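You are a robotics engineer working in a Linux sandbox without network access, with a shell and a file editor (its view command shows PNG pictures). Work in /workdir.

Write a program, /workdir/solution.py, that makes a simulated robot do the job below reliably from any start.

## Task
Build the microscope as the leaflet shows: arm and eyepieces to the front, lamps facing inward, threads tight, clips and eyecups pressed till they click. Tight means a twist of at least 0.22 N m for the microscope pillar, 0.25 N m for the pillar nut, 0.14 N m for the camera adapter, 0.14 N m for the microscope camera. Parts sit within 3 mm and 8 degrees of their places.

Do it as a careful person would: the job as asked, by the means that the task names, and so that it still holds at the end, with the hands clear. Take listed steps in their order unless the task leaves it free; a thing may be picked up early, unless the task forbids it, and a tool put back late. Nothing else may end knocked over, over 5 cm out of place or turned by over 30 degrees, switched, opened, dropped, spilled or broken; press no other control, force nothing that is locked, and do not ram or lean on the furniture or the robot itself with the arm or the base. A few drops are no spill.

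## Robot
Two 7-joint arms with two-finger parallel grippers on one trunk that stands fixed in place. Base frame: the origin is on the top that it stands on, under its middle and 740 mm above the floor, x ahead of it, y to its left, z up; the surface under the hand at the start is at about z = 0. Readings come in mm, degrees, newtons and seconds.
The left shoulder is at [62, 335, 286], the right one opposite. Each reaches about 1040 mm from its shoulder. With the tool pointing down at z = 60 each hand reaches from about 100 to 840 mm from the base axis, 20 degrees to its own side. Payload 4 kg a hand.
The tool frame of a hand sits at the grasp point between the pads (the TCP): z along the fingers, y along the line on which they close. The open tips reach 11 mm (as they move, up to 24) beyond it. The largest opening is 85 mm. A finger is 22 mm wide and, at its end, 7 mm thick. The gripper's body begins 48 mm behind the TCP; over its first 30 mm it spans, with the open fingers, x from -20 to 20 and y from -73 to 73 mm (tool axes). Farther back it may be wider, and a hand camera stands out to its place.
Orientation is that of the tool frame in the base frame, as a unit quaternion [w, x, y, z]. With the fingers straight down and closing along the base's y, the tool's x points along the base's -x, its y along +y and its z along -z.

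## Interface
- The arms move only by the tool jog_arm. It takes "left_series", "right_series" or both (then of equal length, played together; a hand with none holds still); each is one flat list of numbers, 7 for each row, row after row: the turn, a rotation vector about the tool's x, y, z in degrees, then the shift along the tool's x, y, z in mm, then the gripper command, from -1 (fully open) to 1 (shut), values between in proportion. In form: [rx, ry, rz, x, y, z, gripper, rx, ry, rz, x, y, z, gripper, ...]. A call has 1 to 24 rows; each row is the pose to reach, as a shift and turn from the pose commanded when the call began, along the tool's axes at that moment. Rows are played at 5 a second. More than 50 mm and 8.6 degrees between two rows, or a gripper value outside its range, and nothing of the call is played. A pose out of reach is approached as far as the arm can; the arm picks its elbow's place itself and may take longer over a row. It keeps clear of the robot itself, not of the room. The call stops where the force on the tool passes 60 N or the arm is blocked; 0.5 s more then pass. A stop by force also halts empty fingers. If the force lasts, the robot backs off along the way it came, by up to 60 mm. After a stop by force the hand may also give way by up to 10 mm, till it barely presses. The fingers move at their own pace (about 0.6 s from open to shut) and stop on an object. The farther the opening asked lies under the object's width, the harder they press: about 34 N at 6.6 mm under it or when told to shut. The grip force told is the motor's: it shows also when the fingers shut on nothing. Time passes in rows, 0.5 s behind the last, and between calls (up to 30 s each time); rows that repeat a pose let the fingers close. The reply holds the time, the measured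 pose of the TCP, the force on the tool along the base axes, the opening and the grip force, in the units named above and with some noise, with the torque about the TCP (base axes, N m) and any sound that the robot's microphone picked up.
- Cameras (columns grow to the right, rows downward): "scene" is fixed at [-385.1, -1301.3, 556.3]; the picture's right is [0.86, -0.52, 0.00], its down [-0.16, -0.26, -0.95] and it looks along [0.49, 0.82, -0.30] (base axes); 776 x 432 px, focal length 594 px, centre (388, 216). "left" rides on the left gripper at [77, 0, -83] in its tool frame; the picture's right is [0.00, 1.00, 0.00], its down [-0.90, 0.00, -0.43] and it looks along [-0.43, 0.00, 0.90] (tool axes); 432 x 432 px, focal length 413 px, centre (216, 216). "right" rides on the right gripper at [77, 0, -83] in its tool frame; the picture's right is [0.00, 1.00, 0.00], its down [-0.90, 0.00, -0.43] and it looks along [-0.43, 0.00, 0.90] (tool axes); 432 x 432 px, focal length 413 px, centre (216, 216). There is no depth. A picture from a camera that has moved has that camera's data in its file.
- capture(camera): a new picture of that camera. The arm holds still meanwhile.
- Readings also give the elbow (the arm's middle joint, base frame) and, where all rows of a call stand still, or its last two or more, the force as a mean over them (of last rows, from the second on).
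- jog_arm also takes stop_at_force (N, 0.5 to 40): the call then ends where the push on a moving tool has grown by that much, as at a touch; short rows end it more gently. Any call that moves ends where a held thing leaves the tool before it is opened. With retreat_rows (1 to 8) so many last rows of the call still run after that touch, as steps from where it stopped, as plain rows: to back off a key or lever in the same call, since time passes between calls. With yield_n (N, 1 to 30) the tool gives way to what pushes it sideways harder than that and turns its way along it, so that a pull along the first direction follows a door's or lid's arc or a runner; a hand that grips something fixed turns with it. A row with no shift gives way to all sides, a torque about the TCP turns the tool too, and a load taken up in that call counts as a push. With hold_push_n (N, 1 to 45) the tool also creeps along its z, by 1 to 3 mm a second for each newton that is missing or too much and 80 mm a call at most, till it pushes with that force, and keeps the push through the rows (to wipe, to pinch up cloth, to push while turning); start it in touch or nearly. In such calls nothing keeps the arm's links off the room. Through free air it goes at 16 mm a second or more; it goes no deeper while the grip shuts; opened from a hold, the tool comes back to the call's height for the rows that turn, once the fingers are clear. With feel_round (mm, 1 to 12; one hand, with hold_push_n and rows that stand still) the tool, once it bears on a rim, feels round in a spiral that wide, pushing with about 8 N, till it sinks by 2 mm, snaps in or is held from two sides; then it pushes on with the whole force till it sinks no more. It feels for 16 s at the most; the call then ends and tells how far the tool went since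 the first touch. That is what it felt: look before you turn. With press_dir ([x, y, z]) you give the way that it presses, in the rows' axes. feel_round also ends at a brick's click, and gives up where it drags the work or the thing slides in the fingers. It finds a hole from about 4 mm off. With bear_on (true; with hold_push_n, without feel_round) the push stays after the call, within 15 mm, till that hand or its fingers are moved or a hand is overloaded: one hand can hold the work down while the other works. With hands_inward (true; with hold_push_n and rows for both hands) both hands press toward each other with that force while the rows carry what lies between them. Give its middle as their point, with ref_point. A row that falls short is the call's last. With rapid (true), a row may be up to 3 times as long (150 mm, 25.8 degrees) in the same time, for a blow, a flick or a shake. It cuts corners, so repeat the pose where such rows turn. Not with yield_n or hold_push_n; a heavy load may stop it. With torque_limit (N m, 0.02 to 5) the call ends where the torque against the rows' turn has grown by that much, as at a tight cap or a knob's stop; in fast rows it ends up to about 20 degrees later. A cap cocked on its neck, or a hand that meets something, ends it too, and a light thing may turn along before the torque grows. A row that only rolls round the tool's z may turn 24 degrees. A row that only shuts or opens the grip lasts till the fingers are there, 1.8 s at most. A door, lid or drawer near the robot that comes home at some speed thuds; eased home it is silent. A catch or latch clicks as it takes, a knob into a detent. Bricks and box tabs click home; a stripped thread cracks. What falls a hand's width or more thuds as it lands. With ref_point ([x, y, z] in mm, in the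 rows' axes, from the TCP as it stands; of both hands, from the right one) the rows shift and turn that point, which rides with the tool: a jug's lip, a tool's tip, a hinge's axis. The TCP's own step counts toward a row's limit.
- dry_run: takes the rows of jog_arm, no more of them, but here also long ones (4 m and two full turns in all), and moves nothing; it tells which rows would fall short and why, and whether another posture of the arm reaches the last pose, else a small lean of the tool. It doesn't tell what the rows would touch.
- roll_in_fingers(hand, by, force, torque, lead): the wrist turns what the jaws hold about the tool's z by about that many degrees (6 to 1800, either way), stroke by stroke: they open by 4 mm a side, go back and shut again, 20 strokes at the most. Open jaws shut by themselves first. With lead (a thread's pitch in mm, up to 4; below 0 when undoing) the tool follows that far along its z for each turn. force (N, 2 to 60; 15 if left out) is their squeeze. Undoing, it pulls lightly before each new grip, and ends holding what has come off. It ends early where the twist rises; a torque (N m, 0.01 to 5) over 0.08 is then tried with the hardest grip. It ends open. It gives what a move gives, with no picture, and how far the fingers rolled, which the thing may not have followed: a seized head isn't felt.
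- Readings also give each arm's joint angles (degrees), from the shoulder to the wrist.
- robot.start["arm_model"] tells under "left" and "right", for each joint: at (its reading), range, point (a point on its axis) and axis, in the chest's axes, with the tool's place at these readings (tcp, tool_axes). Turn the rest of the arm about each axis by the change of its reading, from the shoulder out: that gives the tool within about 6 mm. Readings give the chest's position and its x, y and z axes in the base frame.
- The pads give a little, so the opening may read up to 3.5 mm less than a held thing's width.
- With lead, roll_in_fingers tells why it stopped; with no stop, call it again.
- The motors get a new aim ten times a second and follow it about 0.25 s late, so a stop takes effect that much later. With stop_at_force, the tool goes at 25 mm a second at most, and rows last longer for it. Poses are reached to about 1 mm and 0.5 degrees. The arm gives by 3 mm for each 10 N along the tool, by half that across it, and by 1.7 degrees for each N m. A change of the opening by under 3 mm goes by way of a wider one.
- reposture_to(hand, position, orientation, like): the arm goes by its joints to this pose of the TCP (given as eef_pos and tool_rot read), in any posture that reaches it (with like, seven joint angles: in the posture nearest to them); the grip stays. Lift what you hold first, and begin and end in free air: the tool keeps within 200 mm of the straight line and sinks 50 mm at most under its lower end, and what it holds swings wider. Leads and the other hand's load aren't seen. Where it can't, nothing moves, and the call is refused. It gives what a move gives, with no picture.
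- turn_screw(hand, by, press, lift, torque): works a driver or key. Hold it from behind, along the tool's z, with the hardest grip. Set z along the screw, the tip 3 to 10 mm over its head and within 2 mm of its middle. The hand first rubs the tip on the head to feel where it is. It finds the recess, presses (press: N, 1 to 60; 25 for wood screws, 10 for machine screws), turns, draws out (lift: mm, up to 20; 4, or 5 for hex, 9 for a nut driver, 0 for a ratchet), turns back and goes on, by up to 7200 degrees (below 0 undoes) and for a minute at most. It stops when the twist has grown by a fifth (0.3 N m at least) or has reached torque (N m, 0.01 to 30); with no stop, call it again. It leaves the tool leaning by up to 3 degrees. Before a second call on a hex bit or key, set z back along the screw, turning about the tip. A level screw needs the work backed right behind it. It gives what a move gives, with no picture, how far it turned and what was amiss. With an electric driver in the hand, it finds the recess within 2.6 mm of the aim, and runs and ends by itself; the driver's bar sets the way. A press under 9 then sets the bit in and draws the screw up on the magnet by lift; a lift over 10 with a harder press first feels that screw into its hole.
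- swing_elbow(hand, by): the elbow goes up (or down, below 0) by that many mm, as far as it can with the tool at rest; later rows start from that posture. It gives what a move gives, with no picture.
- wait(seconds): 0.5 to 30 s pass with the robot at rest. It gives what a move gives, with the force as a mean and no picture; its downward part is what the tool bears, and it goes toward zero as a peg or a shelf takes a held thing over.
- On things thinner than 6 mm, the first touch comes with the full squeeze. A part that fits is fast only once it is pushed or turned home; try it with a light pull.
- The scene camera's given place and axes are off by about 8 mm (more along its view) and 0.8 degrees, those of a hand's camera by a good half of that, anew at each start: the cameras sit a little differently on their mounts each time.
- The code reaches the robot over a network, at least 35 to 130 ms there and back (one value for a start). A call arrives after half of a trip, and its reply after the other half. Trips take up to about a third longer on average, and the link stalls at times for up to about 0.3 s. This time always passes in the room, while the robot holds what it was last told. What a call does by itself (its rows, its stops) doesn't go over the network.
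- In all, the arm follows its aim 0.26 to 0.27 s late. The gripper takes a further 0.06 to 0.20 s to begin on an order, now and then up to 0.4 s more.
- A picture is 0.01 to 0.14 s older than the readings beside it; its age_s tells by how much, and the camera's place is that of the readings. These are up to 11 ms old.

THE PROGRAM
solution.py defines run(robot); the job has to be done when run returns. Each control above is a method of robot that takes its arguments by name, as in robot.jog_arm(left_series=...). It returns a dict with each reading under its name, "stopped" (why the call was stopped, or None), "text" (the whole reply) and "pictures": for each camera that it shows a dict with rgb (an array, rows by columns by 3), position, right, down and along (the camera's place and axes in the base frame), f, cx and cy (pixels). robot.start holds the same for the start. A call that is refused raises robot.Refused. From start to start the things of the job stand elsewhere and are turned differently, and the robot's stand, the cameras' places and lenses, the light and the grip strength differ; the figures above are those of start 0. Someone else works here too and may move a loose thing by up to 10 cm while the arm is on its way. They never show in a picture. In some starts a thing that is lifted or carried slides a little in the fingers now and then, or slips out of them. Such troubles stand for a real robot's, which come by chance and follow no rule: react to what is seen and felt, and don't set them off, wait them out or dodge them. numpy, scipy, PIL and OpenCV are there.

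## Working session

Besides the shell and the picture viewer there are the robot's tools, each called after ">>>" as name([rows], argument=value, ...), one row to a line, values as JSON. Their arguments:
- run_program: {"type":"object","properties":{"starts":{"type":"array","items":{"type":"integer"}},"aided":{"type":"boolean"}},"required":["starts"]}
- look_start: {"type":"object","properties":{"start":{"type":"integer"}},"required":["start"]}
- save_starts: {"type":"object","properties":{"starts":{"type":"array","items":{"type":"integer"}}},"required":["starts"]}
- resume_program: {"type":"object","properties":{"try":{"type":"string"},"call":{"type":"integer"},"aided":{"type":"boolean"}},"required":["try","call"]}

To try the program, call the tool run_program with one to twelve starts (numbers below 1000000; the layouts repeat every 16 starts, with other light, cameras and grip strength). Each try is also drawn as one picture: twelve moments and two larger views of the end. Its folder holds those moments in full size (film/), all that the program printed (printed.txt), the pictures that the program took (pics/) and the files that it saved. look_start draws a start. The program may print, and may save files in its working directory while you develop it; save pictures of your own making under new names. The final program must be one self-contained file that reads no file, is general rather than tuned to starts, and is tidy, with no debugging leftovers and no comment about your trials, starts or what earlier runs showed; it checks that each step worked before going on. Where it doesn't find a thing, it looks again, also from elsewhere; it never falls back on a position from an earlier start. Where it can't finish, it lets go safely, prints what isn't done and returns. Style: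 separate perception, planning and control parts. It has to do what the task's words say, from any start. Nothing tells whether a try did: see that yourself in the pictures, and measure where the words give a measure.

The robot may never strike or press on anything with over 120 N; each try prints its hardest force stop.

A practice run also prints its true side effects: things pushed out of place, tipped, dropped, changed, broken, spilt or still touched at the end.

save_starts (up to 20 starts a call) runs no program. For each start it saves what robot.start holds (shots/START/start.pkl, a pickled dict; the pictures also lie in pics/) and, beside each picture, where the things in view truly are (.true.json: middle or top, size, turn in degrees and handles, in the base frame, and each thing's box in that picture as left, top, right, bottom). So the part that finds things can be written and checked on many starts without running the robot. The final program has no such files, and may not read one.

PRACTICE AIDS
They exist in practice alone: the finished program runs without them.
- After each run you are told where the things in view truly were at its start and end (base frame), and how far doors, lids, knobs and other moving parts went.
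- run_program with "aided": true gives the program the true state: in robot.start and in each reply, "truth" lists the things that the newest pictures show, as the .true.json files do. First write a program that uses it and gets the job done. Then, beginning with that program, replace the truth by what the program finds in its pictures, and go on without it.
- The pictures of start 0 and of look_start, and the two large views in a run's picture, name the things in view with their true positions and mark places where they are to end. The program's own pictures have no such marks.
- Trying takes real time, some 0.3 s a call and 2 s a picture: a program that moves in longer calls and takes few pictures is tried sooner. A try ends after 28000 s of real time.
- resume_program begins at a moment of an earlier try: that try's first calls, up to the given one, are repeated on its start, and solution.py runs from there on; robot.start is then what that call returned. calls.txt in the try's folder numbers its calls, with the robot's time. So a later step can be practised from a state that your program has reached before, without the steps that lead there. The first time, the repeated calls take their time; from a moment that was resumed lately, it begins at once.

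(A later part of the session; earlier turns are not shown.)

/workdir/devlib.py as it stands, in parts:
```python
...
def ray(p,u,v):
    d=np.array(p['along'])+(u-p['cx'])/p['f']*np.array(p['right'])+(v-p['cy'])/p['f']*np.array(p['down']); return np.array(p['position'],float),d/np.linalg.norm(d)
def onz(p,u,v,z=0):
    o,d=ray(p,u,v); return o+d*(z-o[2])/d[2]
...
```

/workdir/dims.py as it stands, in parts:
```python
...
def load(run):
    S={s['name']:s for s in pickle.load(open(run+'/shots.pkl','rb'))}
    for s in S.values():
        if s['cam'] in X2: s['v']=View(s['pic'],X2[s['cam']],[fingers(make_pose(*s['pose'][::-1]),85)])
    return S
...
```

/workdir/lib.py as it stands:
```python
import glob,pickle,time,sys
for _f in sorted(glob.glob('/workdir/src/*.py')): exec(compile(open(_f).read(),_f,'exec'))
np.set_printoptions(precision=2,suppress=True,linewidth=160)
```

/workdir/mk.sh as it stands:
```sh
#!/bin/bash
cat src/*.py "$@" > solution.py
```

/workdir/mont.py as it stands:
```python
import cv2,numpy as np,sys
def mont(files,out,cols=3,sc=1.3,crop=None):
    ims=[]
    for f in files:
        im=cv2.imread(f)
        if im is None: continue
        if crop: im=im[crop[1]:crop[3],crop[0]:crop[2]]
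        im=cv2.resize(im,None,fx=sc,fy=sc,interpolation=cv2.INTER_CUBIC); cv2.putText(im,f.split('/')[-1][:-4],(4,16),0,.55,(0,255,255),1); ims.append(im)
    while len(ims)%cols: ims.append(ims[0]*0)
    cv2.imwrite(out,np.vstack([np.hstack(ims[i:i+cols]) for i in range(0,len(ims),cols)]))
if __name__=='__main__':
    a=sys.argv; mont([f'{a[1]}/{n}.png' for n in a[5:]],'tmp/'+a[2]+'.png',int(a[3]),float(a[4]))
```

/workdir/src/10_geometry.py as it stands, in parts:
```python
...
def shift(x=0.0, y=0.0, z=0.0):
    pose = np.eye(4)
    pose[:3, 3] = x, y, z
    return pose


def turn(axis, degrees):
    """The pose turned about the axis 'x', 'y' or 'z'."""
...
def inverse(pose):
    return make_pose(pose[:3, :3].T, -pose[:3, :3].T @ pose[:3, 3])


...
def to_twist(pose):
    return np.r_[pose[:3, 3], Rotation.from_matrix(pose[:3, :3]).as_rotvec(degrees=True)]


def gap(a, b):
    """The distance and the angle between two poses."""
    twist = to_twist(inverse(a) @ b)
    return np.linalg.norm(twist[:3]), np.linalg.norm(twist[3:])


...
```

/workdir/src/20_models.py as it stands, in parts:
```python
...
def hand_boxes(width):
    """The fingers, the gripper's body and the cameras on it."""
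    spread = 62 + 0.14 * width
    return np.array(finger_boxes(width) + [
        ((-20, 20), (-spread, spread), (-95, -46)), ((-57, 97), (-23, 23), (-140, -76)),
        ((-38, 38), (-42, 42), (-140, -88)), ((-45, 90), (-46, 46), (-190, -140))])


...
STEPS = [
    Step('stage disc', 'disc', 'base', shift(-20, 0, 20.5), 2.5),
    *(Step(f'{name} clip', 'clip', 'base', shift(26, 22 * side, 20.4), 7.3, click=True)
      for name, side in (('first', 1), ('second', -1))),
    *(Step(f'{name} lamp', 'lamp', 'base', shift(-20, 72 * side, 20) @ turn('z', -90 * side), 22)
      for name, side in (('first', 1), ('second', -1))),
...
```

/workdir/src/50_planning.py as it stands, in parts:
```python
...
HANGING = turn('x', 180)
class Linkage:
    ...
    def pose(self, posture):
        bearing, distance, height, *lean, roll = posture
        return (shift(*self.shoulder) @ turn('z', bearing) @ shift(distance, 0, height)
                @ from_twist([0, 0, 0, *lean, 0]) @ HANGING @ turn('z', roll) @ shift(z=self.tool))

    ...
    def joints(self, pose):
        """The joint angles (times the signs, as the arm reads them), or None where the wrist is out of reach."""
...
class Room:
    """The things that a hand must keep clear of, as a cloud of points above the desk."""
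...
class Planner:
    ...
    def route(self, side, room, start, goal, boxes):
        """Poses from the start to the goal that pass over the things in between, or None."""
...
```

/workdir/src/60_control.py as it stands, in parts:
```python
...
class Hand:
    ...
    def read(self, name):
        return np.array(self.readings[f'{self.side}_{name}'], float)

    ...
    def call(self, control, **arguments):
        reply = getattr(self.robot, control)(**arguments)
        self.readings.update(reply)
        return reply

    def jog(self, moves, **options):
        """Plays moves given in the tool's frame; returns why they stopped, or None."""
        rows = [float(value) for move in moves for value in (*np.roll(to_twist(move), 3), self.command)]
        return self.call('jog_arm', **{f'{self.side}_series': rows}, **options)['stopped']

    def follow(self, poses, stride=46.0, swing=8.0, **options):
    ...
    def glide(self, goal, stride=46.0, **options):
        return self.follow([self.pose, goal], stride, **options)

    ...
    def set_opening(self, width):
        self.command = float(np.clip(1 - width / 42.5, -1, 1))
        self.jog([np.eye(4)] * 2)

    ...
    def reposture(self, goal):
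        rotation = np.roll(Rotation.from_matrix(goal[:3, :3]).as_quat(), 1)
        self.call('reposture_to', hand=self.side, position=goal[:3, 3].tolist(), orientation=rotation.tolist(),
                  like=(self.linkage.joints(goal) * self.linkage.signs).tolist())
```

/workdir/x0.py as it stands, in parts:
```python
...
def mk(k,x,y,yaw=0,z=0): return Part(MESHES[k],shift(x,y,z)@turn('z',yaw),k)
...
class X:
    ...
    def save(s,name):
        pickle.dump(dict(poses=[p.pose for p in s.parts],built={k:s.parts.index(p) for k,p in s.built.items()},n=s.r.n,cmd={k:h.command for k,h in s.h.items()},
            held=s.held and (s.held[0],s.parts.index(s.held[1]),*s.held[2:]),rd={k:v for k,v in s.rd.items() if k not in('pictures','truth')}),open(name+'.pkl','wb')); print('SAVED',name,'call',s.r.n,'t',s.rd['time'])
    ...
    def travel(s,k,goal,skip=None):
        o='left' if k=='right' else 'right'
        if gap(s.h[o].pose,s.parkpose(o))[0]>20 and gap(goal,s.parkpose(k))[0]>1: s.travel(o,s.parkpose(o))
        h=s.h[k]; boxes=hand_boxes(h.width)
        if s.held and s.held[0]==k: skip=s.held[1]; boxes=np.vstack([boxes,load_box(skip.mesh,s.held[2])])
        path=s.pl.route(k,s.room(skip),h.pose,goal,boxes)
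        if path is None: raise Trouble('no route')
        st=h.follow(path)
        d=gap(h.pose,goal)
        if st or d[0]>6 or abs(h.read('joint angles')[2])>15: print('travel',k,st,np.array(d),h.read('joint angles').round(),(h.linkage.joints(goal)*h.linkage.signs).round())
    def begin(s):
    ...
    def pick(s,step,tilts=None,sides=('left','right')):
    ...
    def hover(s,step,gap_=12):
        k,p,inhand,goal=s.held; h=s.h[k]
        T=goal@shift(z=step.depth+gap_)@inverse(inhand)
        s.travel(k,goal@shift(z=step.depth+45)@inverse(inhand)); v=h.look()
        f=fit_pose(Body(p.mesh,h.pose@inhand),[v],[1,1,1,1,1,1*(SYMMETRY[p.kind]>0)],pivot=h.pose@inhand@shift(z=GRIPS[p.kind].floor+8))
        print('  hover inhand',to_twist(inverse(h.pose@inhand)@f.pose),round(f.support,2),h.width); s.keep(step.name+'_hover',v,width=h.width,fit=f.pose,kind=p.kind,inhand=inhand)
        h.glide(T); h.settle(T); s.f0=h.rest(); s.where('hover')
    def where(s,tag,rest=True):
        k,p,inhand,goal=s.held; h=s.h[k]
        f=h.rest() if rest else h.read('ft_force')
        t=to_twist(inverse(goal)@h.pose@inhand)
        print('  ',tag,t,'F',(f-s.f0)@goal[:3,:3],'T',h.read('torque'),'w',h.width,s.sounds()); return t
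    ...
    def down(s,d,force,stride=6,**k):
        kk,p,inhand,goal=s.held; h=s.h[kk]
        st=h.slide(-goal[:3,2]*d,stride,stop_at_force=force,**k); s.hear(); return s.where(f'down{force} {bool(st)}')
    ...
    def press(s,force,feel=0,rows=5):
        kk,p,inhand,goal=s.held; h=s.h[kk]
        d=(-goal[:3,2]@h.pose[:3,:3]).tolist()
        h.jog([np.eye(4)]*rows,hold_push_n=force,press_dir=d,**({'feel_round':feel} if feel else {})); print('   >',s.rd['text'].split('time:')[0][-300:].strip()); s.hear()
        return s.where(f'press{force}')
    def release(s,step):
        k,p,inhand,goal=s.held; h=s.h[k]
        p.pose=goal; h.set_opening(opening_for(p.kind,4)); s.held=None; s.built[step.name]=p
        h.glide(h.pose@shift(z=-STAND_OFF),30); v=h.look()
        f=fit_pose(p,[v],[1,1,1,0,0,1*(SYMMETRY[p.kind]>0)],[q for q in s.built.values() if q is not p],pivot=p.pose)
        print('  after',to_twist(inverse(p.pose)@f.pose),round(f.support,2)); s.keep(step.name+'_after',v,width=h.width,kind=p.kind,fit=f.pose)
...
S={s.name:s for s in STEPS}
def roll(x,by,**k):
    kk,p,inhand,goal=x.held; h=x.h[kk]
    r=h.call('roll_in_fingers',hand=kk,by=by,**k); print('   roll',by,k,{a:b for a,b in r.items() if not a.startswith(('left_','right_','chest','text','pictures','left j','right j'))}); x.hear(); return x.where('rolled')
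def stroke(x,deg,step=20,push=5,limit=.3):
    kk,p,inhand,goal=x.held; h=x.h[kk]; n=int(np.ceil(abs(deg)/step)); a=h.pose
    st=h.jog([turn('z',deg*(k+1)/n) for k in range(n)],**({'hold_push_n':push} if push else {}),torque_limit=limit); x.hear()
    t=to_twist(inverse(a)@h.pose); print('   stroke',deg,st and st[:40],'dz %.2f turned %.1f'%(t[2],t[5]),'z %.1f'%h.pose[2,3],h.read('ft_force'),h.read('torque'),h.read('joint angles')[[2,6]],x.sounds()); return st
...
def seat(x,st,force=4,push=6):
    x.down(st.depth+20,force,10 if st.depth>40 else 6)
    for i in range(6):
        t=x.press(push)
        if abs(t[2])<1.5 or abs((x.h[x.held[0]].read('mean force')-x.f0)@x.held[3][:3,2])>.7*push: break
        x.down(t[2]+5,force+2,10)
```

```bash
cd /workdir; head -38 runs/016_start2/printed.txt | cut -c1-190; sed -n '440,486p' runs/016_start2/calls.txt | tr '\n' ';'; grep -c . runs/016_start2/calls.txt; ls runs/013_start2/pics | head -3;  python3 mont.py runs/016_start2 a 4 0.9 v_pillar_after v_riser_sleeve_pre v_riser_sleeve_hover v_riser_sleeve_after v_focus_arm_hover v_collar_hover v_pillar_nut_pre v_pillar_nut_hover
```

```text
   stroke 20 None dz 0.10 turned 19.5 z 218.9 [-3.1  0.8 -0.6] [0.09 0.04 0.28] [82.8 11.2] 
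   stroke -3 None dz 0.10 turned -1.8 z 218.8 [ 0.2  2.5 -0.2] [ 0.02  0.05 -0.25] [83.   9.4] 
   stroke 20 None dz -0.30 turned 19.7 z 219.1 [-1.9  1.4  0.2] [ 0.14  0.03 -0.01] [79.  26.9] 
   stroke -3 None dz -0.00 turned -2.6 z 219.1 [ 0.9 -0.9  0. ] [ 0.02  0.01 -0.29] [79.4 24.5] 
   stroke 20 None dz -0.10 turned 19.0 z 219.2 [-0.7  3.1  0.1] [ 0.1  -0.01  0.14] [75.6 41.2] 
   stroke -3 None dz -0.00 turned -2.1 z 219.2 [0.4 4.1 0.4] [ 0.13  0.   -0.18] [75.7 39.4] 
   stroke 20 None dz -0.20 turned 19.5 z 219.4 [ 0.   2.  -0.7] [ 0.05 -0.05  0.22] [71.3 56.3] 
   stroke -3 None dz -0.00 turned -2.6 z 219.4 [ 2.2  2.1 -0.4] [ 0.03 -0.02 -0.15] [71.7 53.9] 
  after [ 0.27 -0.21 -1.13  0.    0.   -0.  ] 0.72
SAVED s6 call 322 t 450.4
== riser sleeve right cost 2.9 tilt 45
travel left None [2.77 0.28] [ -9.  38.  92.  88. -38.  93.  40.] [-60.  16.   0.  87.  -0.  78.  -0.]
travel right None [2.44 0.13] [-28.  54. -25.  73. -14.  86. -48.] [-16.  51.  -0.  73. -30.  91. -35.]
  fit [-0.  0.  0.] [-0.35  0.62 -0.  ] 0.64
  at None [-0.76 -0.36  0.85 -0.1  -0.23 -0.16]
  grip 32.8 31.9 [0.13 0.14 0.73] off [-0.76 -0.36  0.85]
  weight [ 0.2   0.07 -0.75] [-0.01  0.    0.02] 32.8
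  inhand [ 0.04  0.37 -0.33 -0.22 -0.18 -0.  ] 0.81
travel right None [2.9  0.34] [ -5.  30. -34.  77. -29.  83. -80.] [ 15.  26.  -0.  78. -43.  92. -69.]
  hover inhand [-0.04  0.3  -0.29 -0.04 -0.06 -0.  ] 0.88 32.8
   hover [ -0.76  -0.01 207.7   -0.01  -0.05   0.14] F [ 0.14 -0.13  0.07] T [-0.01  0.    0.02] w 32.8 
SAVED h_sleeve call 356 t 496.1
   down4 True [ -0.04  -0.05 126.35   0.23   0.35   0.17] F [-2.3   2.09  0.39] T [ 0.09  0.15 -0.01] w 32.8 
   > 
   press6 [ -0.14   0.35 119.65   0.23   0.35   0.17] F [-2.99  2.41  1.35] T [0.13 0.11 0.01] w 32.8 
   down6 True [ 0.16  0.16 -0.08 -0.01  0.24  0.08] F [-1.15  0.51  1.58] T [ 0.02  0.1  -0.01] w 32.8 
   > 
   press6 [ 0.24  0.18 -0.09  0.    0.18  0.22] F [-1.17 -0.75  5.49] T [0.01 0.07 0.01] w 32.8 
  after [-0.41  0.93 -0.7  -0.    0.   -0.  ] 0.88
== focus arm right cost 0.68 tilt 0
travel right None [1.79 0.34] [ 35.  56. -42.  61.  35.  75.  19.] [52. 50. -0. 62.  0. 69. 38.]
  fit [-0.   -0.    0.04] [0.41 0.37 0.  ] 0.57
  at None [-0.66  0.49  0.15 -0.24 -0.08 -0.13]
  grip 68.0 31.4 [-0.54 -0.28  0.41] off [-0.46  0.39 -0.15]
  weight [-0.08 -0.06 -3.57] [ 0.04 -0.03 -0.02] 68.0
  inhand [ 0.18 -0.4  -0.31 -0.73 -0.09 -0.02] 0.4
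travel right None [3.68 0.38] [ 14.  31. -52.  71.  24.  88.  29.] [43. 23. -0. 74.  0. 83. 48.]
  hover inhand [-0.15  0.06 -0.42 -0.37 -0.11 -0.03] 0.46 68.0
440 610.2 s jog_arm;441 611.4 s wait;442 612.5 s wait;443 615.4 s jog_arm;444 616.5 s wait;445 618.1 s jog_arm;446 619.3 s wait;447 621.1 s jog_arm;448 622.6 s jog_arm;449 623.7 s wait;450 623.8 s capture;451 627.1 s jog_arm;452 628.2 s wait;453 629.3 s wait;454 629.5 s capture;455 630.9 s jog_arm;456 632.0 s wait;457 634.2 s jog_arm;458 635.1 s jog_arm;459 636.8 s jog_arm;460 637.9 s wait;461 638.7 s jog_arm;462 639.6 s jog_arm;463 640.4 s jog_arm;464 641.3 s jog_arm;465 642.7 s jog_arm;466 643.8 s wait;467 645.1 s jog_arm;468 646.2 s wait;469 647.3 s wait;470 647.5 s capture;471 649.5 s jog_arm;472 650.6 s wait;473 651.8 s wait;474 651.9 s capture;475 654.4 s jog_arm;476 655.5 s wait;477 656.4 s jog_arm;478 657.2 s jog_arm;479 658.1 s jog_arm;480 658.9 s jog_arm;481 660.0 s wait;482 661.2 s wait;483 662.9 s jog_arm;484 664.0 s wait;485 665.6 s jog_arm;486 666.8 s wait;486
126_right.json
126_right.png
129_right.json
```

View /workdir/tmp/a.png

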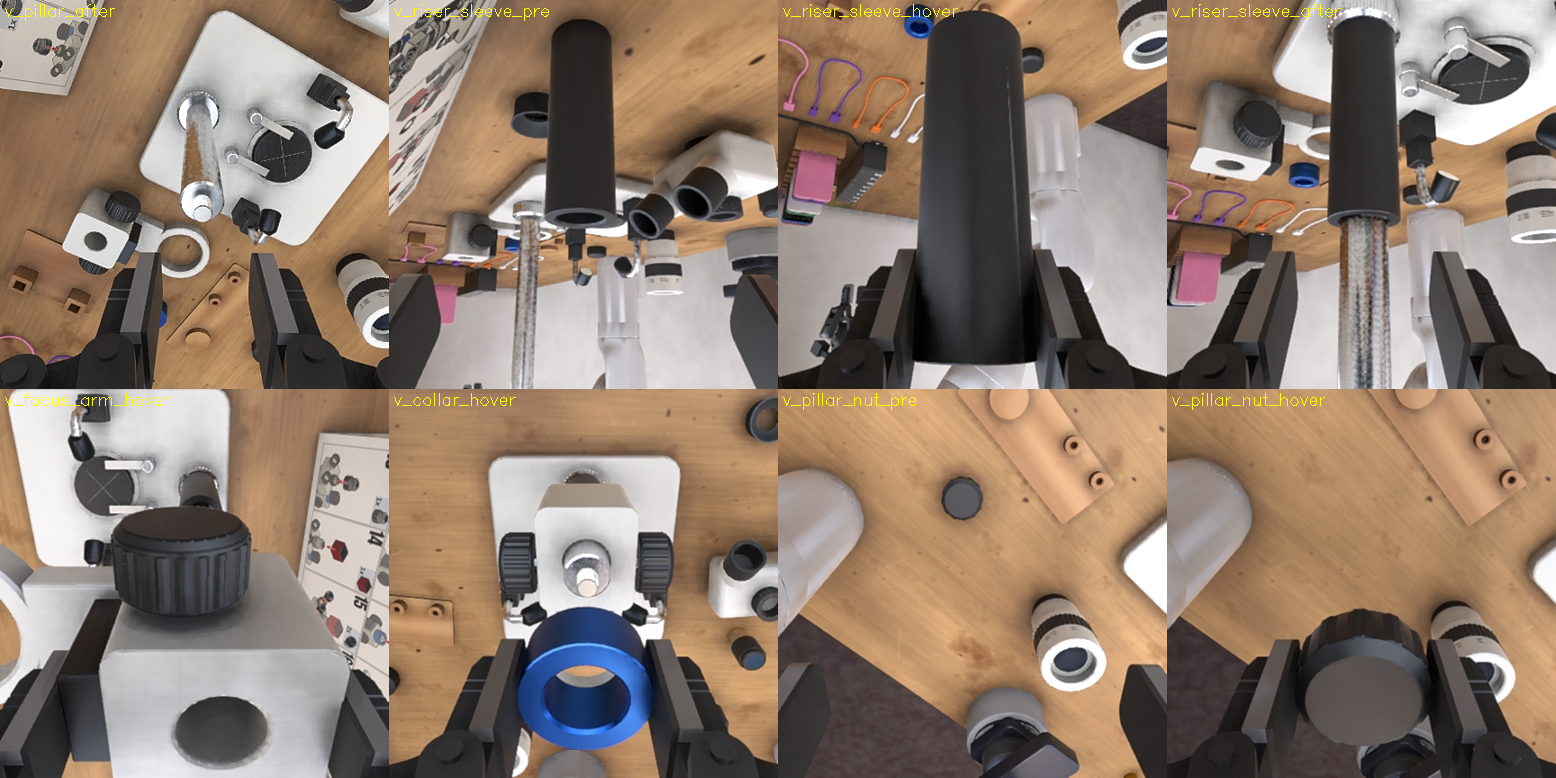

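```bash
cd /workdir; python3 - <<'EOF'
s=open('x0.py').read()
s=s.replace("if st or d[0]>6 or abs(h.read('joint angles')[2])>15: print('travel',k,st,np.array(d),h.read('joint angles').round(),(h.linkage.joints(goal)*h.linkage.signs).round())",
"""if st or d[0]>8:
            print('travel',k,st,np.array(d),h.read('joint angles').round(),(h.linkage.joints(goal)*h.linkage.signs).round(),[l for l in s.rd['text'].split('\\n') if not l.startswith(('left_','right_','chest','time'))],h.read('elbow'),s.h[o].read('elbow'))
            h.glide(goal); print(gap(h.pose,goal))""")
open('x0.py','w').write(s)
EOF
cat > x1.py <<'EOF'
def run(robot):
    x=X(robot,'/workdir/runs/016_start2/s7.pkl'); h=x.h['right']; x.f0=np.array([0,0,-.3]); t=x.rd['time']
    x.where('start')
    for i in range(3):
        roll(x,1800,force=30,torque=.4,lead=1.5); print(x.rd['time']-t,h.read('joint angles'))
        if x.rd['stopped']: break
    h.set_opening(0)
    for i in range(5): stroke(x,3,3,push=0,limit=2)
    x.release(S['pillar nut']); x.save('s8')
    x.parts.append(mk('eyecup',0,0)); x.parts.pop()
    for n in ('zoom body','viewing head','relay lens'):
        st=S[n]; x.pick(st); x.hover(st); x.save('h_'+st.kind); seat(x,st); x.release(st)
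    st=S['camera adapter']; x.pick(st); x.hover(st); x.down(30,3); x.press(7); x.save('s9')
EOF
./mk.sh x0.py x1.py
```

```text
(no output)
```

>>> resume_program(try="016_start2", call=486)

```text
start 2: the program ran to its end; ended at 1112 s after 191 calls; force stops 2, the hardest at 85 N; side effects: wj adapter is still touched; picture: runs/017_start2/film.png
truly, at the start (base frame, mm): microscope base middle [341.0, -9.0, 21.0], turned -89.0 degrees; stage disc middle [265.0, 267.0, 16.0], turned -95.0 degrees; side lamp middle [435.0, 263.0, 45.0], turned -92.0 degrees; side lamp middle [505.0, 261.0, 45.0], turned -92.0 degrees; riser sleeve middle [484.0, -243.0, 52.0], turned 107.0 degrees; focus arm middle [397.0, 151.0, 30.0], turned -90.0 degrees; pillar collar middle [340.0, 253.0, 10.0], turned -94.0 degrees; zoom body middle [148.0, 75.0, 50.0], turned -118.0 degrees; viewing head middle [342.0, -187.0, 40.0], turned 97.0 degrees; eyepiece middle [145.0, -172.0, 26.0], turned -83.0 degrees; eyepiece middle [245.0, -193.0, 26.0], turned -76.0 degrees; stage clip middle [261.0, 199.0, 17.0], turned -95.0 degrees; stage clip middle [257.0, 157.0, 17.0], turned -95.0 degrees; microscope pillar middle [631.0, 204.0, 106.0], turned -118.0 degrees; camera adapter middle [326.0, -341.0, 22.0], turned -179.0 degrees; microscope camera middle [411.0, -361.0, 23.0], turned -109.0 degrees
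truly, at the end (base frame, mm): microscope base middle [341.0, -9.0, 21.0], turned -89.0 degrees; stage disc middle [320.0, -10.0, 24.0], turned -138.0 degrees; side lamp middle [320.0, 47.0, 61.0], turned -89.0 degrees; side lamp middle [322.0, -66.0, 61.0], turned 91.0 degrees; riser sleeve middle [415.0, -8.0, 88.0], turned 103.0 degrees; focus arm middle [365.0, -4.0, 170.0], turned -94.0 degrees; pillar collar middle [416.0, -8.0, 210.0], turned -126.0 degrees; zoom body middle [319.0, 12.0, 189.0], turned -156.0 degrees; viewing head middle [243.0, -245.0, 41.0], turned -151.0 degrees; relay lens middle [329.0, -231.0, 10.0], turned 82.0 degrees; eyepiece middle [145.0, -172.0, 26.0], turned -83.0 degrees; eyepiece middle [241.0, -163.0, 15.0], turned -13.0 degrees; stage clip middle [348.0, 13.0, 31.0], turned -89.0 degrees; stage clip middle [349.0, -31.0, 31.0], turned -90.0 degrees; microscope pillar middle [415.0, -7.0, 126.0], turned -117.0 degrees; pillar nut middle [415.0, -7.0, 230.0], turned -169.0 degrees
180.0, 0.0]", 'stops so far: 2, the hardest at 85 N'] [-25.   59.5 595.1] [ 228.9 -385.3  666.7]
(np.float64(3.129355865839666), np.float64(0.2243133160706534))
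  hover inhand [ 0.65  0.13  0.15  0.07 -0.38  0.  ] 0.62 19.5
   hover [-1.1  -0.45 26.31 -0.01  0.43  0.11] F [-0.18  0.05  0.28] T [0.01 0.   0.02] w 19.5 
SAVED h_relay call 613 t 1026.8
   down4 False [-0.94 -2.06 -6.89 -0.01  0.43  0.11] F [ 0.06 -0.12  0.02] T [-0.01 -0.03  0.02] w 19.5 ['thud']
   > 
   press6 [ -1.75  -1.7  -18.39   0.04   0.51  -0.01] F [-2.18  0.37  1.84] T [-0.06 -0.03 -0.01] w 19.5 
   down6 False [-0.71 -2.34 -5.29 -0.01  0.43  0.11] F [-0.01  0.15  0.4 ] T [-0.05  0.    0.01] w 19.5 
   > 
   press6 [ -1.61  -2.3  -17.69   0.08   0.36   0.  ] F [-1.    0.07  0.69] T [-0.06 -0.03  0.  ] w 19.5 
   down6 False [-0.31 -2.77 -6.09 -0.01  0.43  0.11] F [ 0.18 -0.28  0.29] T [0.01 0.   0.02] w 19.5 
   > 
   press6 [ -1.09  -2.23 -17.99  -0.01   0.42   0.  ] F [-2.55  0.01  1.39] T [-0.03 -0.02  0.01] w 19.5 
   down6 False [-0.83 -1.68 -5.99 -0.01  0.43  0.11] F [0.05 0.02 0.33] T [ 0.01  0.   -0.06] w 19.5 
   > 
   press6 [ -1.2   -1.15 -18.19  -0.01   0.43   0.11] F [-0.52 -0.17  0.03] T [ 0.02 -0.01 -0.01] w 19.5 
   down6 False [-0.28 -1.94 -5.49 -0.01  0.43  0.11] F [ 0.22 -0.2   0.34] T [0.   0.01 0.02] w 19.5 
   > 
   press6 [ -0.71  -1.3  -16.89  -0.01   0.42   0.  ] F [-1.64  0.21  0.58] T [-0.05 -0.01 -0.02] w 19.5 
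   down6 False [ 1.13 -0.69 -5.79 -0.01  0.43  0.11] F [0.45 0.01 0.38] T [-0.02  0.01 -0.01] w 19.5 
   > 
   press6 [ -0.18  -0.25 -16.98  -0.01   0.68  -0.05] F [-2.59  0.25  2.16] T [-0.07 -0.02  0.  ] w 19.5 
   down6 False [ 0.67 -0.87 -5.09 -0.01  0.42  0.  ] F [ 0.05 -0.15  0.22] T [ 0.   -0.02 -0.03] w 19.5 
  after [-1.79 -0.03 -0.2  -0.   -0.   -0.  ] 0.27
== camera adapter right cost 0.51 tilt 0
  fit [-0.  0.  0.] [ 0.15  0.49 -0.  ] 0.75
  at None [-0.15  0.59  0.39  0.23  0.    0.  ]
  grip 33.8 31.9 [-0.35  0.06  0.14] off [-0.25  0.39  0.39]
  weight [ 0.28 -0.18 -0.41] [-0.02 -0.03  0.02] 33.8
  inhand [-0.83 -0.02 -0.16  0.15  0.71  0.  ] 0.67
  hover inhand [-0.63  0.15  0.24 -0.02  1.1   0.  ] 0.69 33.8
   hover [ 0.79  0.69 23.3  -0.03 -0.26  0.03] F [0.12 0.01 0.01] T [0.   0.   0.01] w 33.8 
   down3 True [ 0.41 -0.25 -3.   -0.02 -0.15  0.03] F [-0.02 -0.05  0.99] T [ 0.01 -0.01  0.02] w 33.8 
   > 
   press7 [ 0.95 -0.11 -3.4   0.21 -0.18 -0.08] F [-1.06 -0.72  6.42] T [-0.01  0.14  0.03] w 33.8 
SAVED s9 call 677 t 1111.5
```

```bash
cd /workdir; head -50 runs/017_start2/printed.txt | cut -c1-420; python3 mont.py runs/017_start2 a 4 0.9 v_pillar_nut_after v_zoom_body_hover v_zoom_body_after v_viewing_head_pre v_viewing_head_held v_viewing_head_hover v_viewing_head_after v_relay_lens_pre
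```

```text
   start [ 2.83  1.91  8.4  -0.03  0.11  0.12] F [-1.42 -0.31  7.99] T [-0.06  0.07  0.01] w 40.0 
   roll 1800 {'force': 30, 'torque': 0.4, 'lead': 1.5} {'stopped': None, 'time': 737.8, 'fingers rolled': 950.0, 'strokes': 6}
   rolled [  0.68  -0.14   3.8   -0.14  -0.63 130.29] F [ 0.13 -0.17  0.16] T [ 0.    0.   -0.05] w 59.9 
69.79999999999995 [  82.8   41.3   75.5   85.8  -40.5   83.4 -175.3]
   roll 1800 {'force': 30, 'torque': 0.4, 'lead': 1.5} {'stopped': None, 'time': 803.6, 'fingers rolled': 720.0, 'strokes': 5}
   rolled [  0.8   -0.23   2.3    0.11  -1.01 129.95] F [0.08 0.01 0.41] T [-0.02 -0.01  0.  ] w 59.6 
135.69999999999993 [  82.7   41.6   75.8   86.1  -41.1   83.5 -175. ]
   roll 1800 {'force': 30, 'torque': 0.4, 'lead': 1.5} {'stopped': 'the twist at the wrist rose to the torque asked for', 'time': 875.3, 'fingers rolled': 655.0, 'strokes': 6}
   rolled [   0.25    0.75    0.41    1.32    0.48 -121.47] F [-0.13 -0.21  0.27] T [ 0.    0.   -0.06] w 59.2 
207.29999999999995 [ 66.1  28.   37.9  86.3 -18.5  71.  -86.1]
   stroke 3 None dz 0.00 turned 2.3 z 246.0 [ 0.3 -0.2  0.4] [-0.05  0.04  0.54] [ 38.4 -88.1] 
   stroke 3 None dz -0.00 turned 2.7 z 246.0 [ 0.  -3.2  0.2] [-0.09  0.    0.65] [ 39.1 -90.7] 
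   stroke 3 None dz 0.00 turned 2.8 z 246.0 [-0.2 -1.3  0.4] [-0.08  0.05  0.73] [ 39.7 -93.3] 
   stroke 3 None dz -0.19 turned 3.4 z 246.2 [-0.5  1.4  0.1] [-0.02  0.    0.56] [ 40.5 -96.3] 
   stroke 3 None dz 0.10 turned 3.3 z 246.1 [-1.2  1.3  0.4] [0.02 0.   0.44] [ 41.1 -98.9] 
  after [-0.01  0.55  0.24  0.   -0.    0.  ] 0.67
SAVED s8 call 504 t 887.6
== zoom body right cost 0.0 tilt 0
  fit [-0.  0.  0.] [ 0.22  0.41 -0.  ] 0.59
  at None [ 0.12 -0.44  0.34  0.19 -0.17  0.23]
  grip 58.3 31.8 [ 0.24 -0.59 -0.27] off [ 0.33 -0.22  0.04]
  weight [-0.07  0.04 -3.53] [-0.02  0.06  0.  ] 58.3
  inhand [-1.11 -0.21 -0.96 -0.39 -0.   -0.  ] 0.58
  hover inhand [-0.44 -0.88 -1.35 -0.48 -0.03 -0.  ] 0.54 58.3
   hover [ 0.54  0.3  60.5   0.22  0.24  0.03] F [ 0.04  0.07 -0.26] T [-0.03  0.01  0.02] w 58.3 
SAVED h_zoom call 535 t 924.0
   down4 True [ 0.12  1.3  48.5   0.15  0.33  0.03] F [-0.02 -0.13  0.81] T [-0.04  0.02  0.02] w 58.3 
   > 
   press6 [ 0.41  1.28 48.3   0.04  0.1   0.03] F [-0.75 -0.88  6.94] T [-0.18  0.03 -0.04] w 58.3 
  after [ 0.63 -0.14  0.1   0.    0.   -0.  ] 0.14
== viewing head right cost 0.37 tilt 0
  fit [ 0.   -0.   -0.02] [ 0.38  0.08 -0.  ] 0.58
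  at None [-0.13  0.33  0.14  0.1  -0.05  0.06]
  grip 31.7 32.2 [ 0.49  0.14 -0.07] off [ 0.09 -0.13  0.14]
  weight [-0.42 -0.08 -3.36] [ 0.    0.02 -0.03] 31.7
  inhand [-0.11 -0.63 -0.74 -0.35  0.47 -0.16] 0.67
  hover inhand [-0.91 -0.38 -0.83 -0.42  0.57 -0.1 ] 0.61 31.7
   hover [ 3.01  2.31 46.67  1.62  0.26 -0.31] F [-0.36  0.22 -0.21] T [-0.07  0.69 -0.02] w 31.7 
SAVED h_head call 571 t 969.2
   down4 True [ 3.18  1.8  48.2   1.93  0.34 -0.26] F [  0.73   9.47 -42.9 ] T [-0.06  0.13  0.04] w 31.7 
   > 
   press6 [ 3.18  1.6  48.2   1.93  0.34 -0.26] F [  1.12  10.84 -46.88] T [-0.03  0.05  0.07] w 31.7 
  after [ 0.06 -0.09 -0.17  0.   -0.   -0.03] 0.09
== relay lens left cost 0.91 tilt 15
  fit [ 0. -0.  0.] [ 0.09 -0.19 -0.  ] 0.68
  at None [ 0.54 -0.93 -1.03 -0.02  0.05  0.04]
  grip 19.5 31.8 [-0.09  0.01  0.16] off [ 0.25 -1.36 -0.49]
  weight [ 0.17  0.09 -0.11] [0.   0.04 0.01] 19.5
  inhand [ 1.38 -0.48  0.14 -0.23 -0.78 -0.  ] 0.63
travel left None [424.35 106.4 ] [109.  42.  39.  95. -50.  52.  88.] [ 57.   7.   0.  93.   7.  67. -30.] ['left hand out of reach, approached as far as the arm can: row 2 (row 2: the arm would meet the other arm; short by 36.0 mm and 0.0 degrees)', "left joints allow a turn about the tool's z of: [180.0, 0.0]", 'stops so far: 2, the hardest at 85 N'] [-25.   59.5 595.1] [ 228.9 -385.3  666.7]
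```

View /workdir/tmp/a.png

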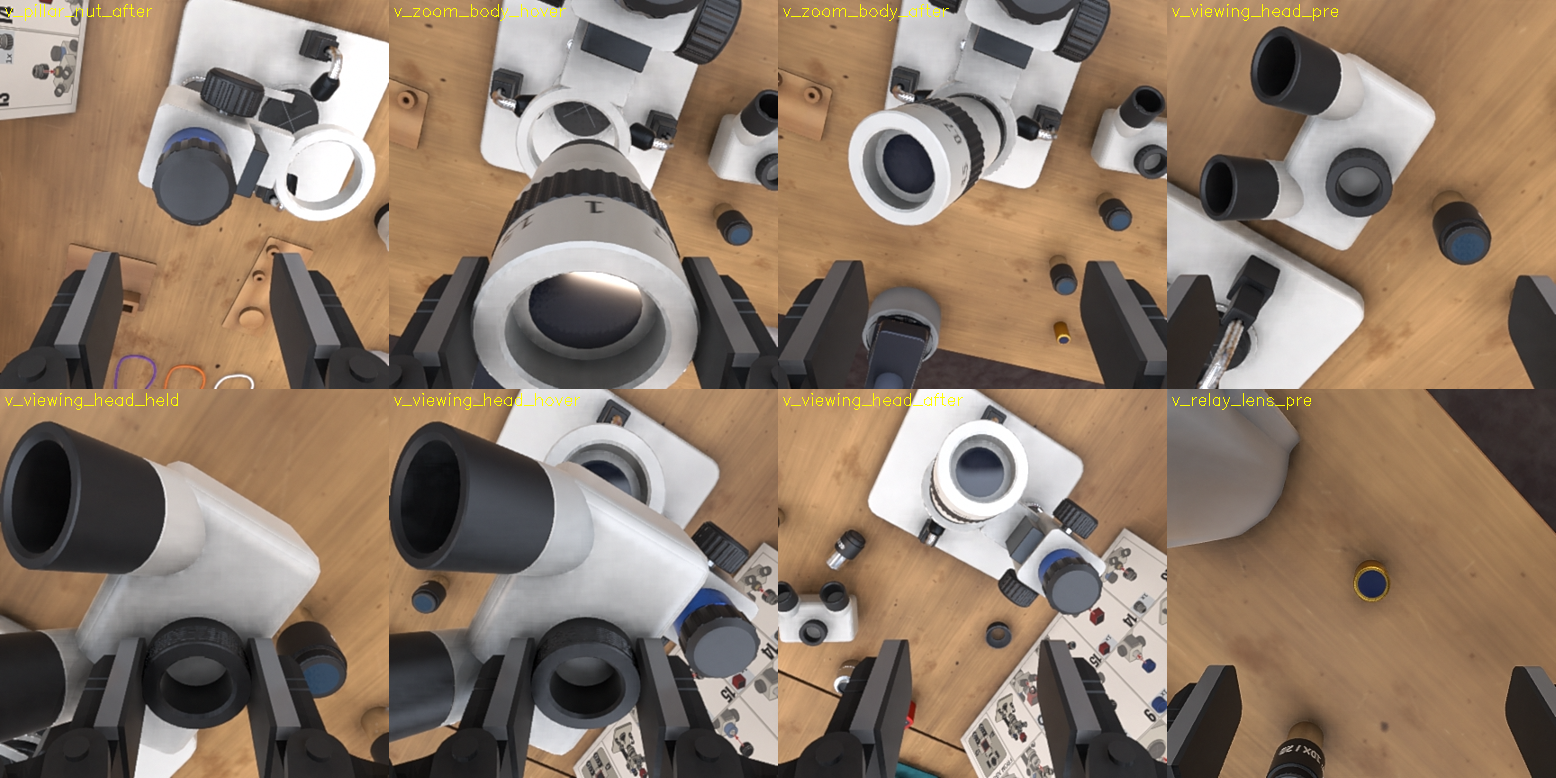

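```bash
cd /workdir
python3 - <<'EOF'
import cv2,numpy as np
ims=[cv2.imread(f'/workdir/shots/{s}/pics/000_scene.png') for s in (13,5,10,9)]
cv2.imwrite('/workdir/tmp/a.png',np.vstack([np.hstack(ims[:2]),np.hstack(ims[2:])]))
import pickle
for s in (13,5,10,9,3,7,14,8):
    p=pickle.load(open(f'/workdir/shots/{s}/start.pkl','rb'))['pictures']['scene']; print(s,p['position'],np.round(p['along'],2),p['f'])
EOF
```

```text
13 [   75.2 -1322.8   439.8] [ 0.23  0.9  -0.37] 593.5
5 [   46.6 -1169.3   524.2] [ 0.24  0.86 -0.45] 536.2
10 [  -41.5 -1186.9   414.2] [ 0.45  0.82 -0.37] 586.1
9 [ -91.  -972.2  542.9] [ 0.38  0.79 -0.48] 593.5
3 [  -34.3 -1629.6   639.2] [ 0.22  0.89 -0.39] 593.5
7 [-98.9 457.7 472.4] [ 0.37 -0.84 -0.39] 585.2
14 [-327.5 -967.1  376.7] [ 0.61  0.74 -0.28] 593.5
8 [ -225.4 -1285.1   433.4] [ 0.53  0.77 -0.37] 575.6
```

View /workdir/tmp/a.png

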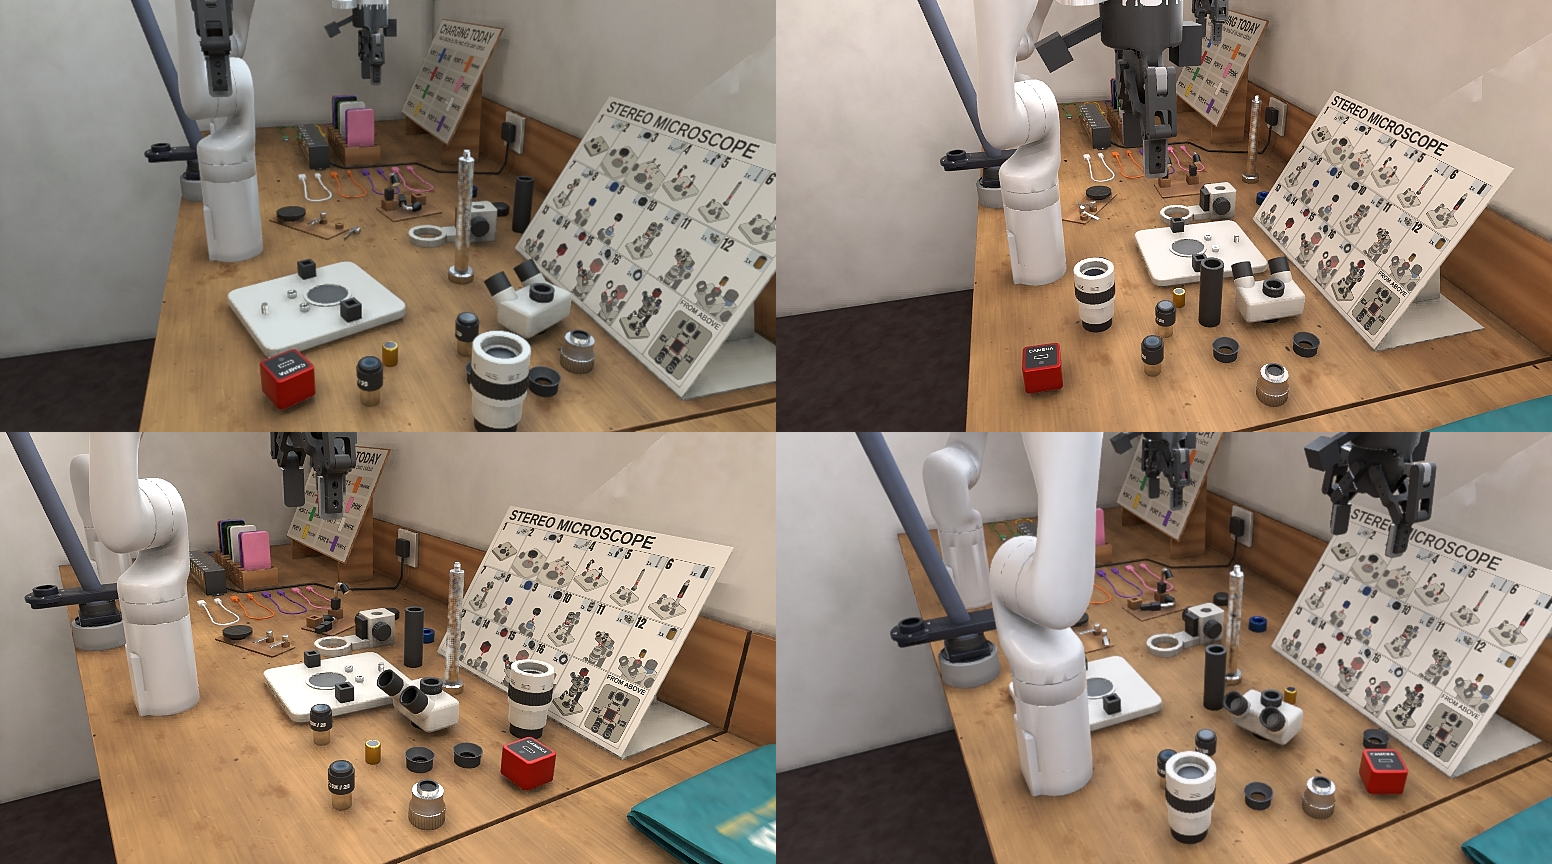

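```bash
cd /workdir; python3 - <<'EOF'
from devlib import *
np.set_printoptions(precision=0,suppress=True)
P=lambda s:{k:np.array(v) for k,v in pickle.load(open(f'/workdir/shots/{s}/start.pkl','rb'))['pictures']['scene'].items()}
p=P(13); print('13 desk end',onz(p,280,128),'wall',onz(p,0,315,-740),onz(p,160,293,-740),'sign',onz(p,402,112),onz(p,445,143),'leaf',onz(p,515,248),onz(p,682,398),'desk front',onz(p,140,420),'rack',onz(p,312,168),onz(p,378,160))
p=P(5); print('5 wall',onz(p,0,313,-740),onz(p,200,290,-740),'leaf',onz(p,477,218),onz(p,601,348),'desk front',onz(p,192,420))
p=P(10); print('10 wall',onz(p,0,262,-740),onz(p,80,252,-740),'leaf',onz(p,462,200),onz(p,621,326),'ledge',onz(p,735,300),onz(p,440,165))
p=P(9); print('9 wall',onz(p,0,250,-740),onz(p,150,215,-740),'leaf',onz(p,510,210),onz(p,672,345))
# leaflet top corners: assume same y as the bottom corner
for s,(b,t) in {5:((601,348),(735,166)),10:((621,326),(732,116))}.items():
    p=P(s); B=onz(p,*b); o,d=ray(p,*t); print(s,B,o+d*(B[1]-o[1])/d[1])
EOF
```

```text
13 desk end [199. 544.   0.] wall [-864.  915. -740.] [-296.  944. -740.] sign [636. 681.   0.] [642. 243.   0.] leaf [ 524. -462.    0.] [ 531. -877.    0.] desk front [ -57. -764.    0.] rack [241.  96.   0.] [417. 124.   0.]
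5 wall [-948.  869. -740.] [-206.  825. -740.] leaf [ 514. -216.    0.] [ 514. -658.    0.] desk front [ -58. -638.    0.]
10 wall [-424. 1730. -740.] [-104. 1675. -740.] leaf [ 645. -258.    0.] [ 544. -755.    0.] ledge [ 740. -785.    0.] [746. -23.   0.]
9 wall [-617. 1559. -740.] [ -33. 1605. -740.] leaf [ 563. -164.    0.] [ 529. -580.    0.]
5 [ 514. -658.    0.] [ 661. -658.  270.]
10 [ 544. -755.    0.] [ 689. -755.  262.]
```

```bash
cd /workdir; cat > x1.py <<'EOF'
def run(robot):
    x=X(robot); h=x.h['right']; l=x.h['left']
    l.reposture(l.linkage.pose([35,330,400,0,0,0])); h.reposture(h.linkage.pose([30,450,270,0,0,0]))
    def J(t): print(t,round(x.rd['time'],1),h.read('joint angles').round(),h.read('elbow').round(),(h.pose[:3,3]-p0).round(1))
    p0=h.pose[:3,3]; J('start')
    def roll(d,step):
        n=int(np.ceil(abs(d)/step)); h.jog([turn('z',d*(k+1)/n) for k in range(n)]); J(f'roll {d} {step}')
    for a,step in ((60,20),(90,20),(90,12),(135,15)):
        roll(-a,step)
        for i in range(2): roll(2*a,step); roll(-2*a,step)
        roll(a,step); h.call('swing_elbow',hand='right',by=300); J('swing')
    for b in (80,-30,-90,30):
        h.follow(x.pl.route('right',Room([np.array([[0,0,-500.]])]),h.pose,h.linkage.pose([b,450,270,0,0,0]),hand_boxes(85))); J(f'bearing {b}')
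    h.call('swing_elbow',hand='right',by=300); J('swing')
    for P in (shift(174,237,30),shift(130,290,30),shift(60,100,30),shift(0,0,100)):
        T=P@turn('z',80)@HANGING; r=x.r.dry_run(right_series=[*np.roll(to_twist(inverse(h.pose)@shift(z=150)@T),3),-1,*np.roll(to_twist(inverse(h.pose)@T),3),-1]); print(P[:3,3],r)
EOF
./mk.sh x0.py x1.py
```

```text
(no output)
```

>>> run_program(starts=[2])

```text
start 2: the program ran to its end; ended at 110 s after 40 calls; force stops 0; side effects: none; picture: runs/018_start2/film.png
truly, at the start (base frame, mm): microscope base middle [341.0, -9.0, 21.0], turned -89.0 degrees; stage disc middle [265.0, 267.0, 16.0], turned -95.0 degrees; side lamp middle [435.0, 263.0, 45.0], turned -92.0 degrees; side lamp middle [505.0, 261.0, 45.0], turned -92.0 degrees; riser sleeve middle [484.0, -243.0, 52.0], turned 107.0 degrees; focus arm middle [397.0, 151.0, 30.0], turned -90.0 degrees; pillar collar middle [340.0, 253.0, 10.0], turned -94.0 degrees; zoom body middle [148.0, 75.0, 50.0], turned -118.0 degrees; viewing head middle [342.0, -187.0, 40.0], turned 97.0 degrees; eyepiece middle [145.0, -172.0, 26.0], turned -83.0 degrees; eyepiece middle [245.0, -193.0, 26.0], turned -76.0 degrees; stage clip middle [261.0, 199.0, 17.0], turned -95.0 degrees; stage clip middle [257.0, 157.0, 17.0], turned -95.0 degrees; microscope pillar middle [631.0, 204.0, 106.0], turned -118.0 degrees; camera adapter middle [326.0, -341.0, 22.0], turned -179.0 degrees; microscope camera middle [411.0, -361.0, 23.0], turned -109.0 degrees
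truly, at the end (base frame, mm): microscope base middle [341.0, -9.0, 21.0], turned -89.0 degrees; stage disc middle [265.0, 267.0, 16.0], turned -95.0 degrees; side lamp middle [435.0, 263.0, 45.0], turned -92.0 degrees; side lamp middle [505.0, 261.0, 45.0], turned -92.0 degrees; riser sleeve middle [484.0, -243.0, 52.0], turned 107.0 degrees; focus arm middle [397.0, 151.0, 30.0], turned -90.0 degrees; pillar collar middle [340.0, 253.0, 10.0], turned -94.0 degrees; zoom body middle [148.0, 75.0, 50.0], turned -118.0 degrees; viewing head middle [342.0, -187.0, 40.0], turned 97.0 degrees; eyepiece middle [145.0, -172.0, 26.0], turned -83.0 degrees; eyepiece middle [245.0, -193.0, 26.0], turned -76.0 degrees; stage clip middle [261.0, 199.0, 17.0], turned -95.0 degrees; stage clip middle [257.0, 157.0, 17.0], turned -95.0 degrees; microscope pillar middle [631.0, 204.0, 106.0], turned -118.0 degrees; camera adapter middle [326.0, -341.0, 22.0], turned -179.0 degrees; microscope camera middle [411.0, -361.0, 23.0], turned -109.0 degrees
2.] [ 222. -293.  670.] [ 1.1 -0.4  0.6]
roll 180 12 57.8 [ 43.  23.  18.  90.  -7.  68. -84.] [ 184. -223.  672.] [-0.2  0.4  0.1]
roll -180 12 61.5 [ 15.  24. -22.  90.  10.  68.  82.] [ 226. -291.  670.] [ 0.  -1.   0.4]
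roll 90 12 63.7 [29. 22. -1. 90.  0. 68. -0.] [ 202. -258.  673.] [-0.5 -0.5 -0.7]
swing 64.6 [29. 22. -1. 90.  0. 68. -0.] [ 202. -258.  673.] [-0.4 -0.7 -0.7]
roll -135 15 67.4 [ -8.  37. -65.  88.  34.  76. 105.] [ 305. -375.  625.] [0.9 0.4 0.3]
roll 270 15 72.1 [  71.   33.   66.   92.  -31.   76. -105.] [ 144. -112.  635.] [ 0.6 -0.3  0.4]
roll -270 15 76.7 [ -8.  36. -65.  89.  34.  76. 105.] [ 301. -374.  628.] [-0.7 -0.6 -0.3]
roll 270 15 81.4 [  72.   35.   70.   92.  -34.   78. -103.] [146. -97. 625.] [ 0.4  0.3 -0.1]
roll -270 15 86.0 [ -8.  37. -65.  89.  34.  76. 104.] [ 301. -377.  627.] [0.1 0.1 1.1]
roll 135 15 88.4 [ 58.  25.  41.  91. -17.  70.  16.] [ 165. -180.  664.] [-0.1 -0.8  0.1]
swing 89.7 [ 50.  23.  30.  91. -12.  69.  12.] [ 176. -203.  673.] [-0.1 -0.6  0.2]
bearing 80 92.4 [87. 22.  9. 90. -4. 68.  4.] [  74. -170.  675.] [-315.2  218.9   -1.6]
bearing -30 97.4 [  2.  27.  50.  91. -22.  72.  20.] [ 258. -330.  656.] [   2.2 -450.8    2.3]
bearing -90 101.3 [-50.  32.  64.  92. -30.  75.  28.] [ 200. -513.  639.] [-388.2 -675.6    0.4]
bearing 30 107.9 [ 50.  24.  30.  91. -12.  68.  12.] [ 174. -202.  668.] [ 3.3 -1.2 -2.6]
swing 109.7 [32. 22.  3. 90. -1. 67.  2.] [ 199. -250.  674.] [ 3.6 -1.5 -2.4]
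[174. 237.  30.] {'stopped': None, 'text': 'every row is in reach', 'every row is in reach': '', 'pictures': {}}
[130. 290.  30.] {'stopped': None, 'text': 'right hand would fall short: row 1, 2 (row 1: the arm would meet the other arm; short by 55.0 mm and 6.0 degrees; no clear posture reaches the last pose from here)', 'right hand would fall short': 'row 1, 2 (row 1: the arm would meet the other arm; short by 55.0 mm and 6.0 degrees; no clear posture reaches the last pose from here)', 'pictures': {}}
[ 60. 100.  30.] {'stopped': None, 'text': 'every row is in reach', 'every row is in reach': '', 'pictures': {}}
[  0.   0. 100.] {'stopped': None, 'text': "right hand would fall short: row 1, 2 (row 1: the arm would meet the robot's body; short by 49.0 mm and 5.0 degrees; no clear posture reaches the last pose from here)", 'right hand would fall short': "row 1, 2 (row 1: the arm would meet the robot's body; short by 49.0 mm and 5.0 degrees; no clear posture reaches the last pose from here)", 'pictures': {}}
```

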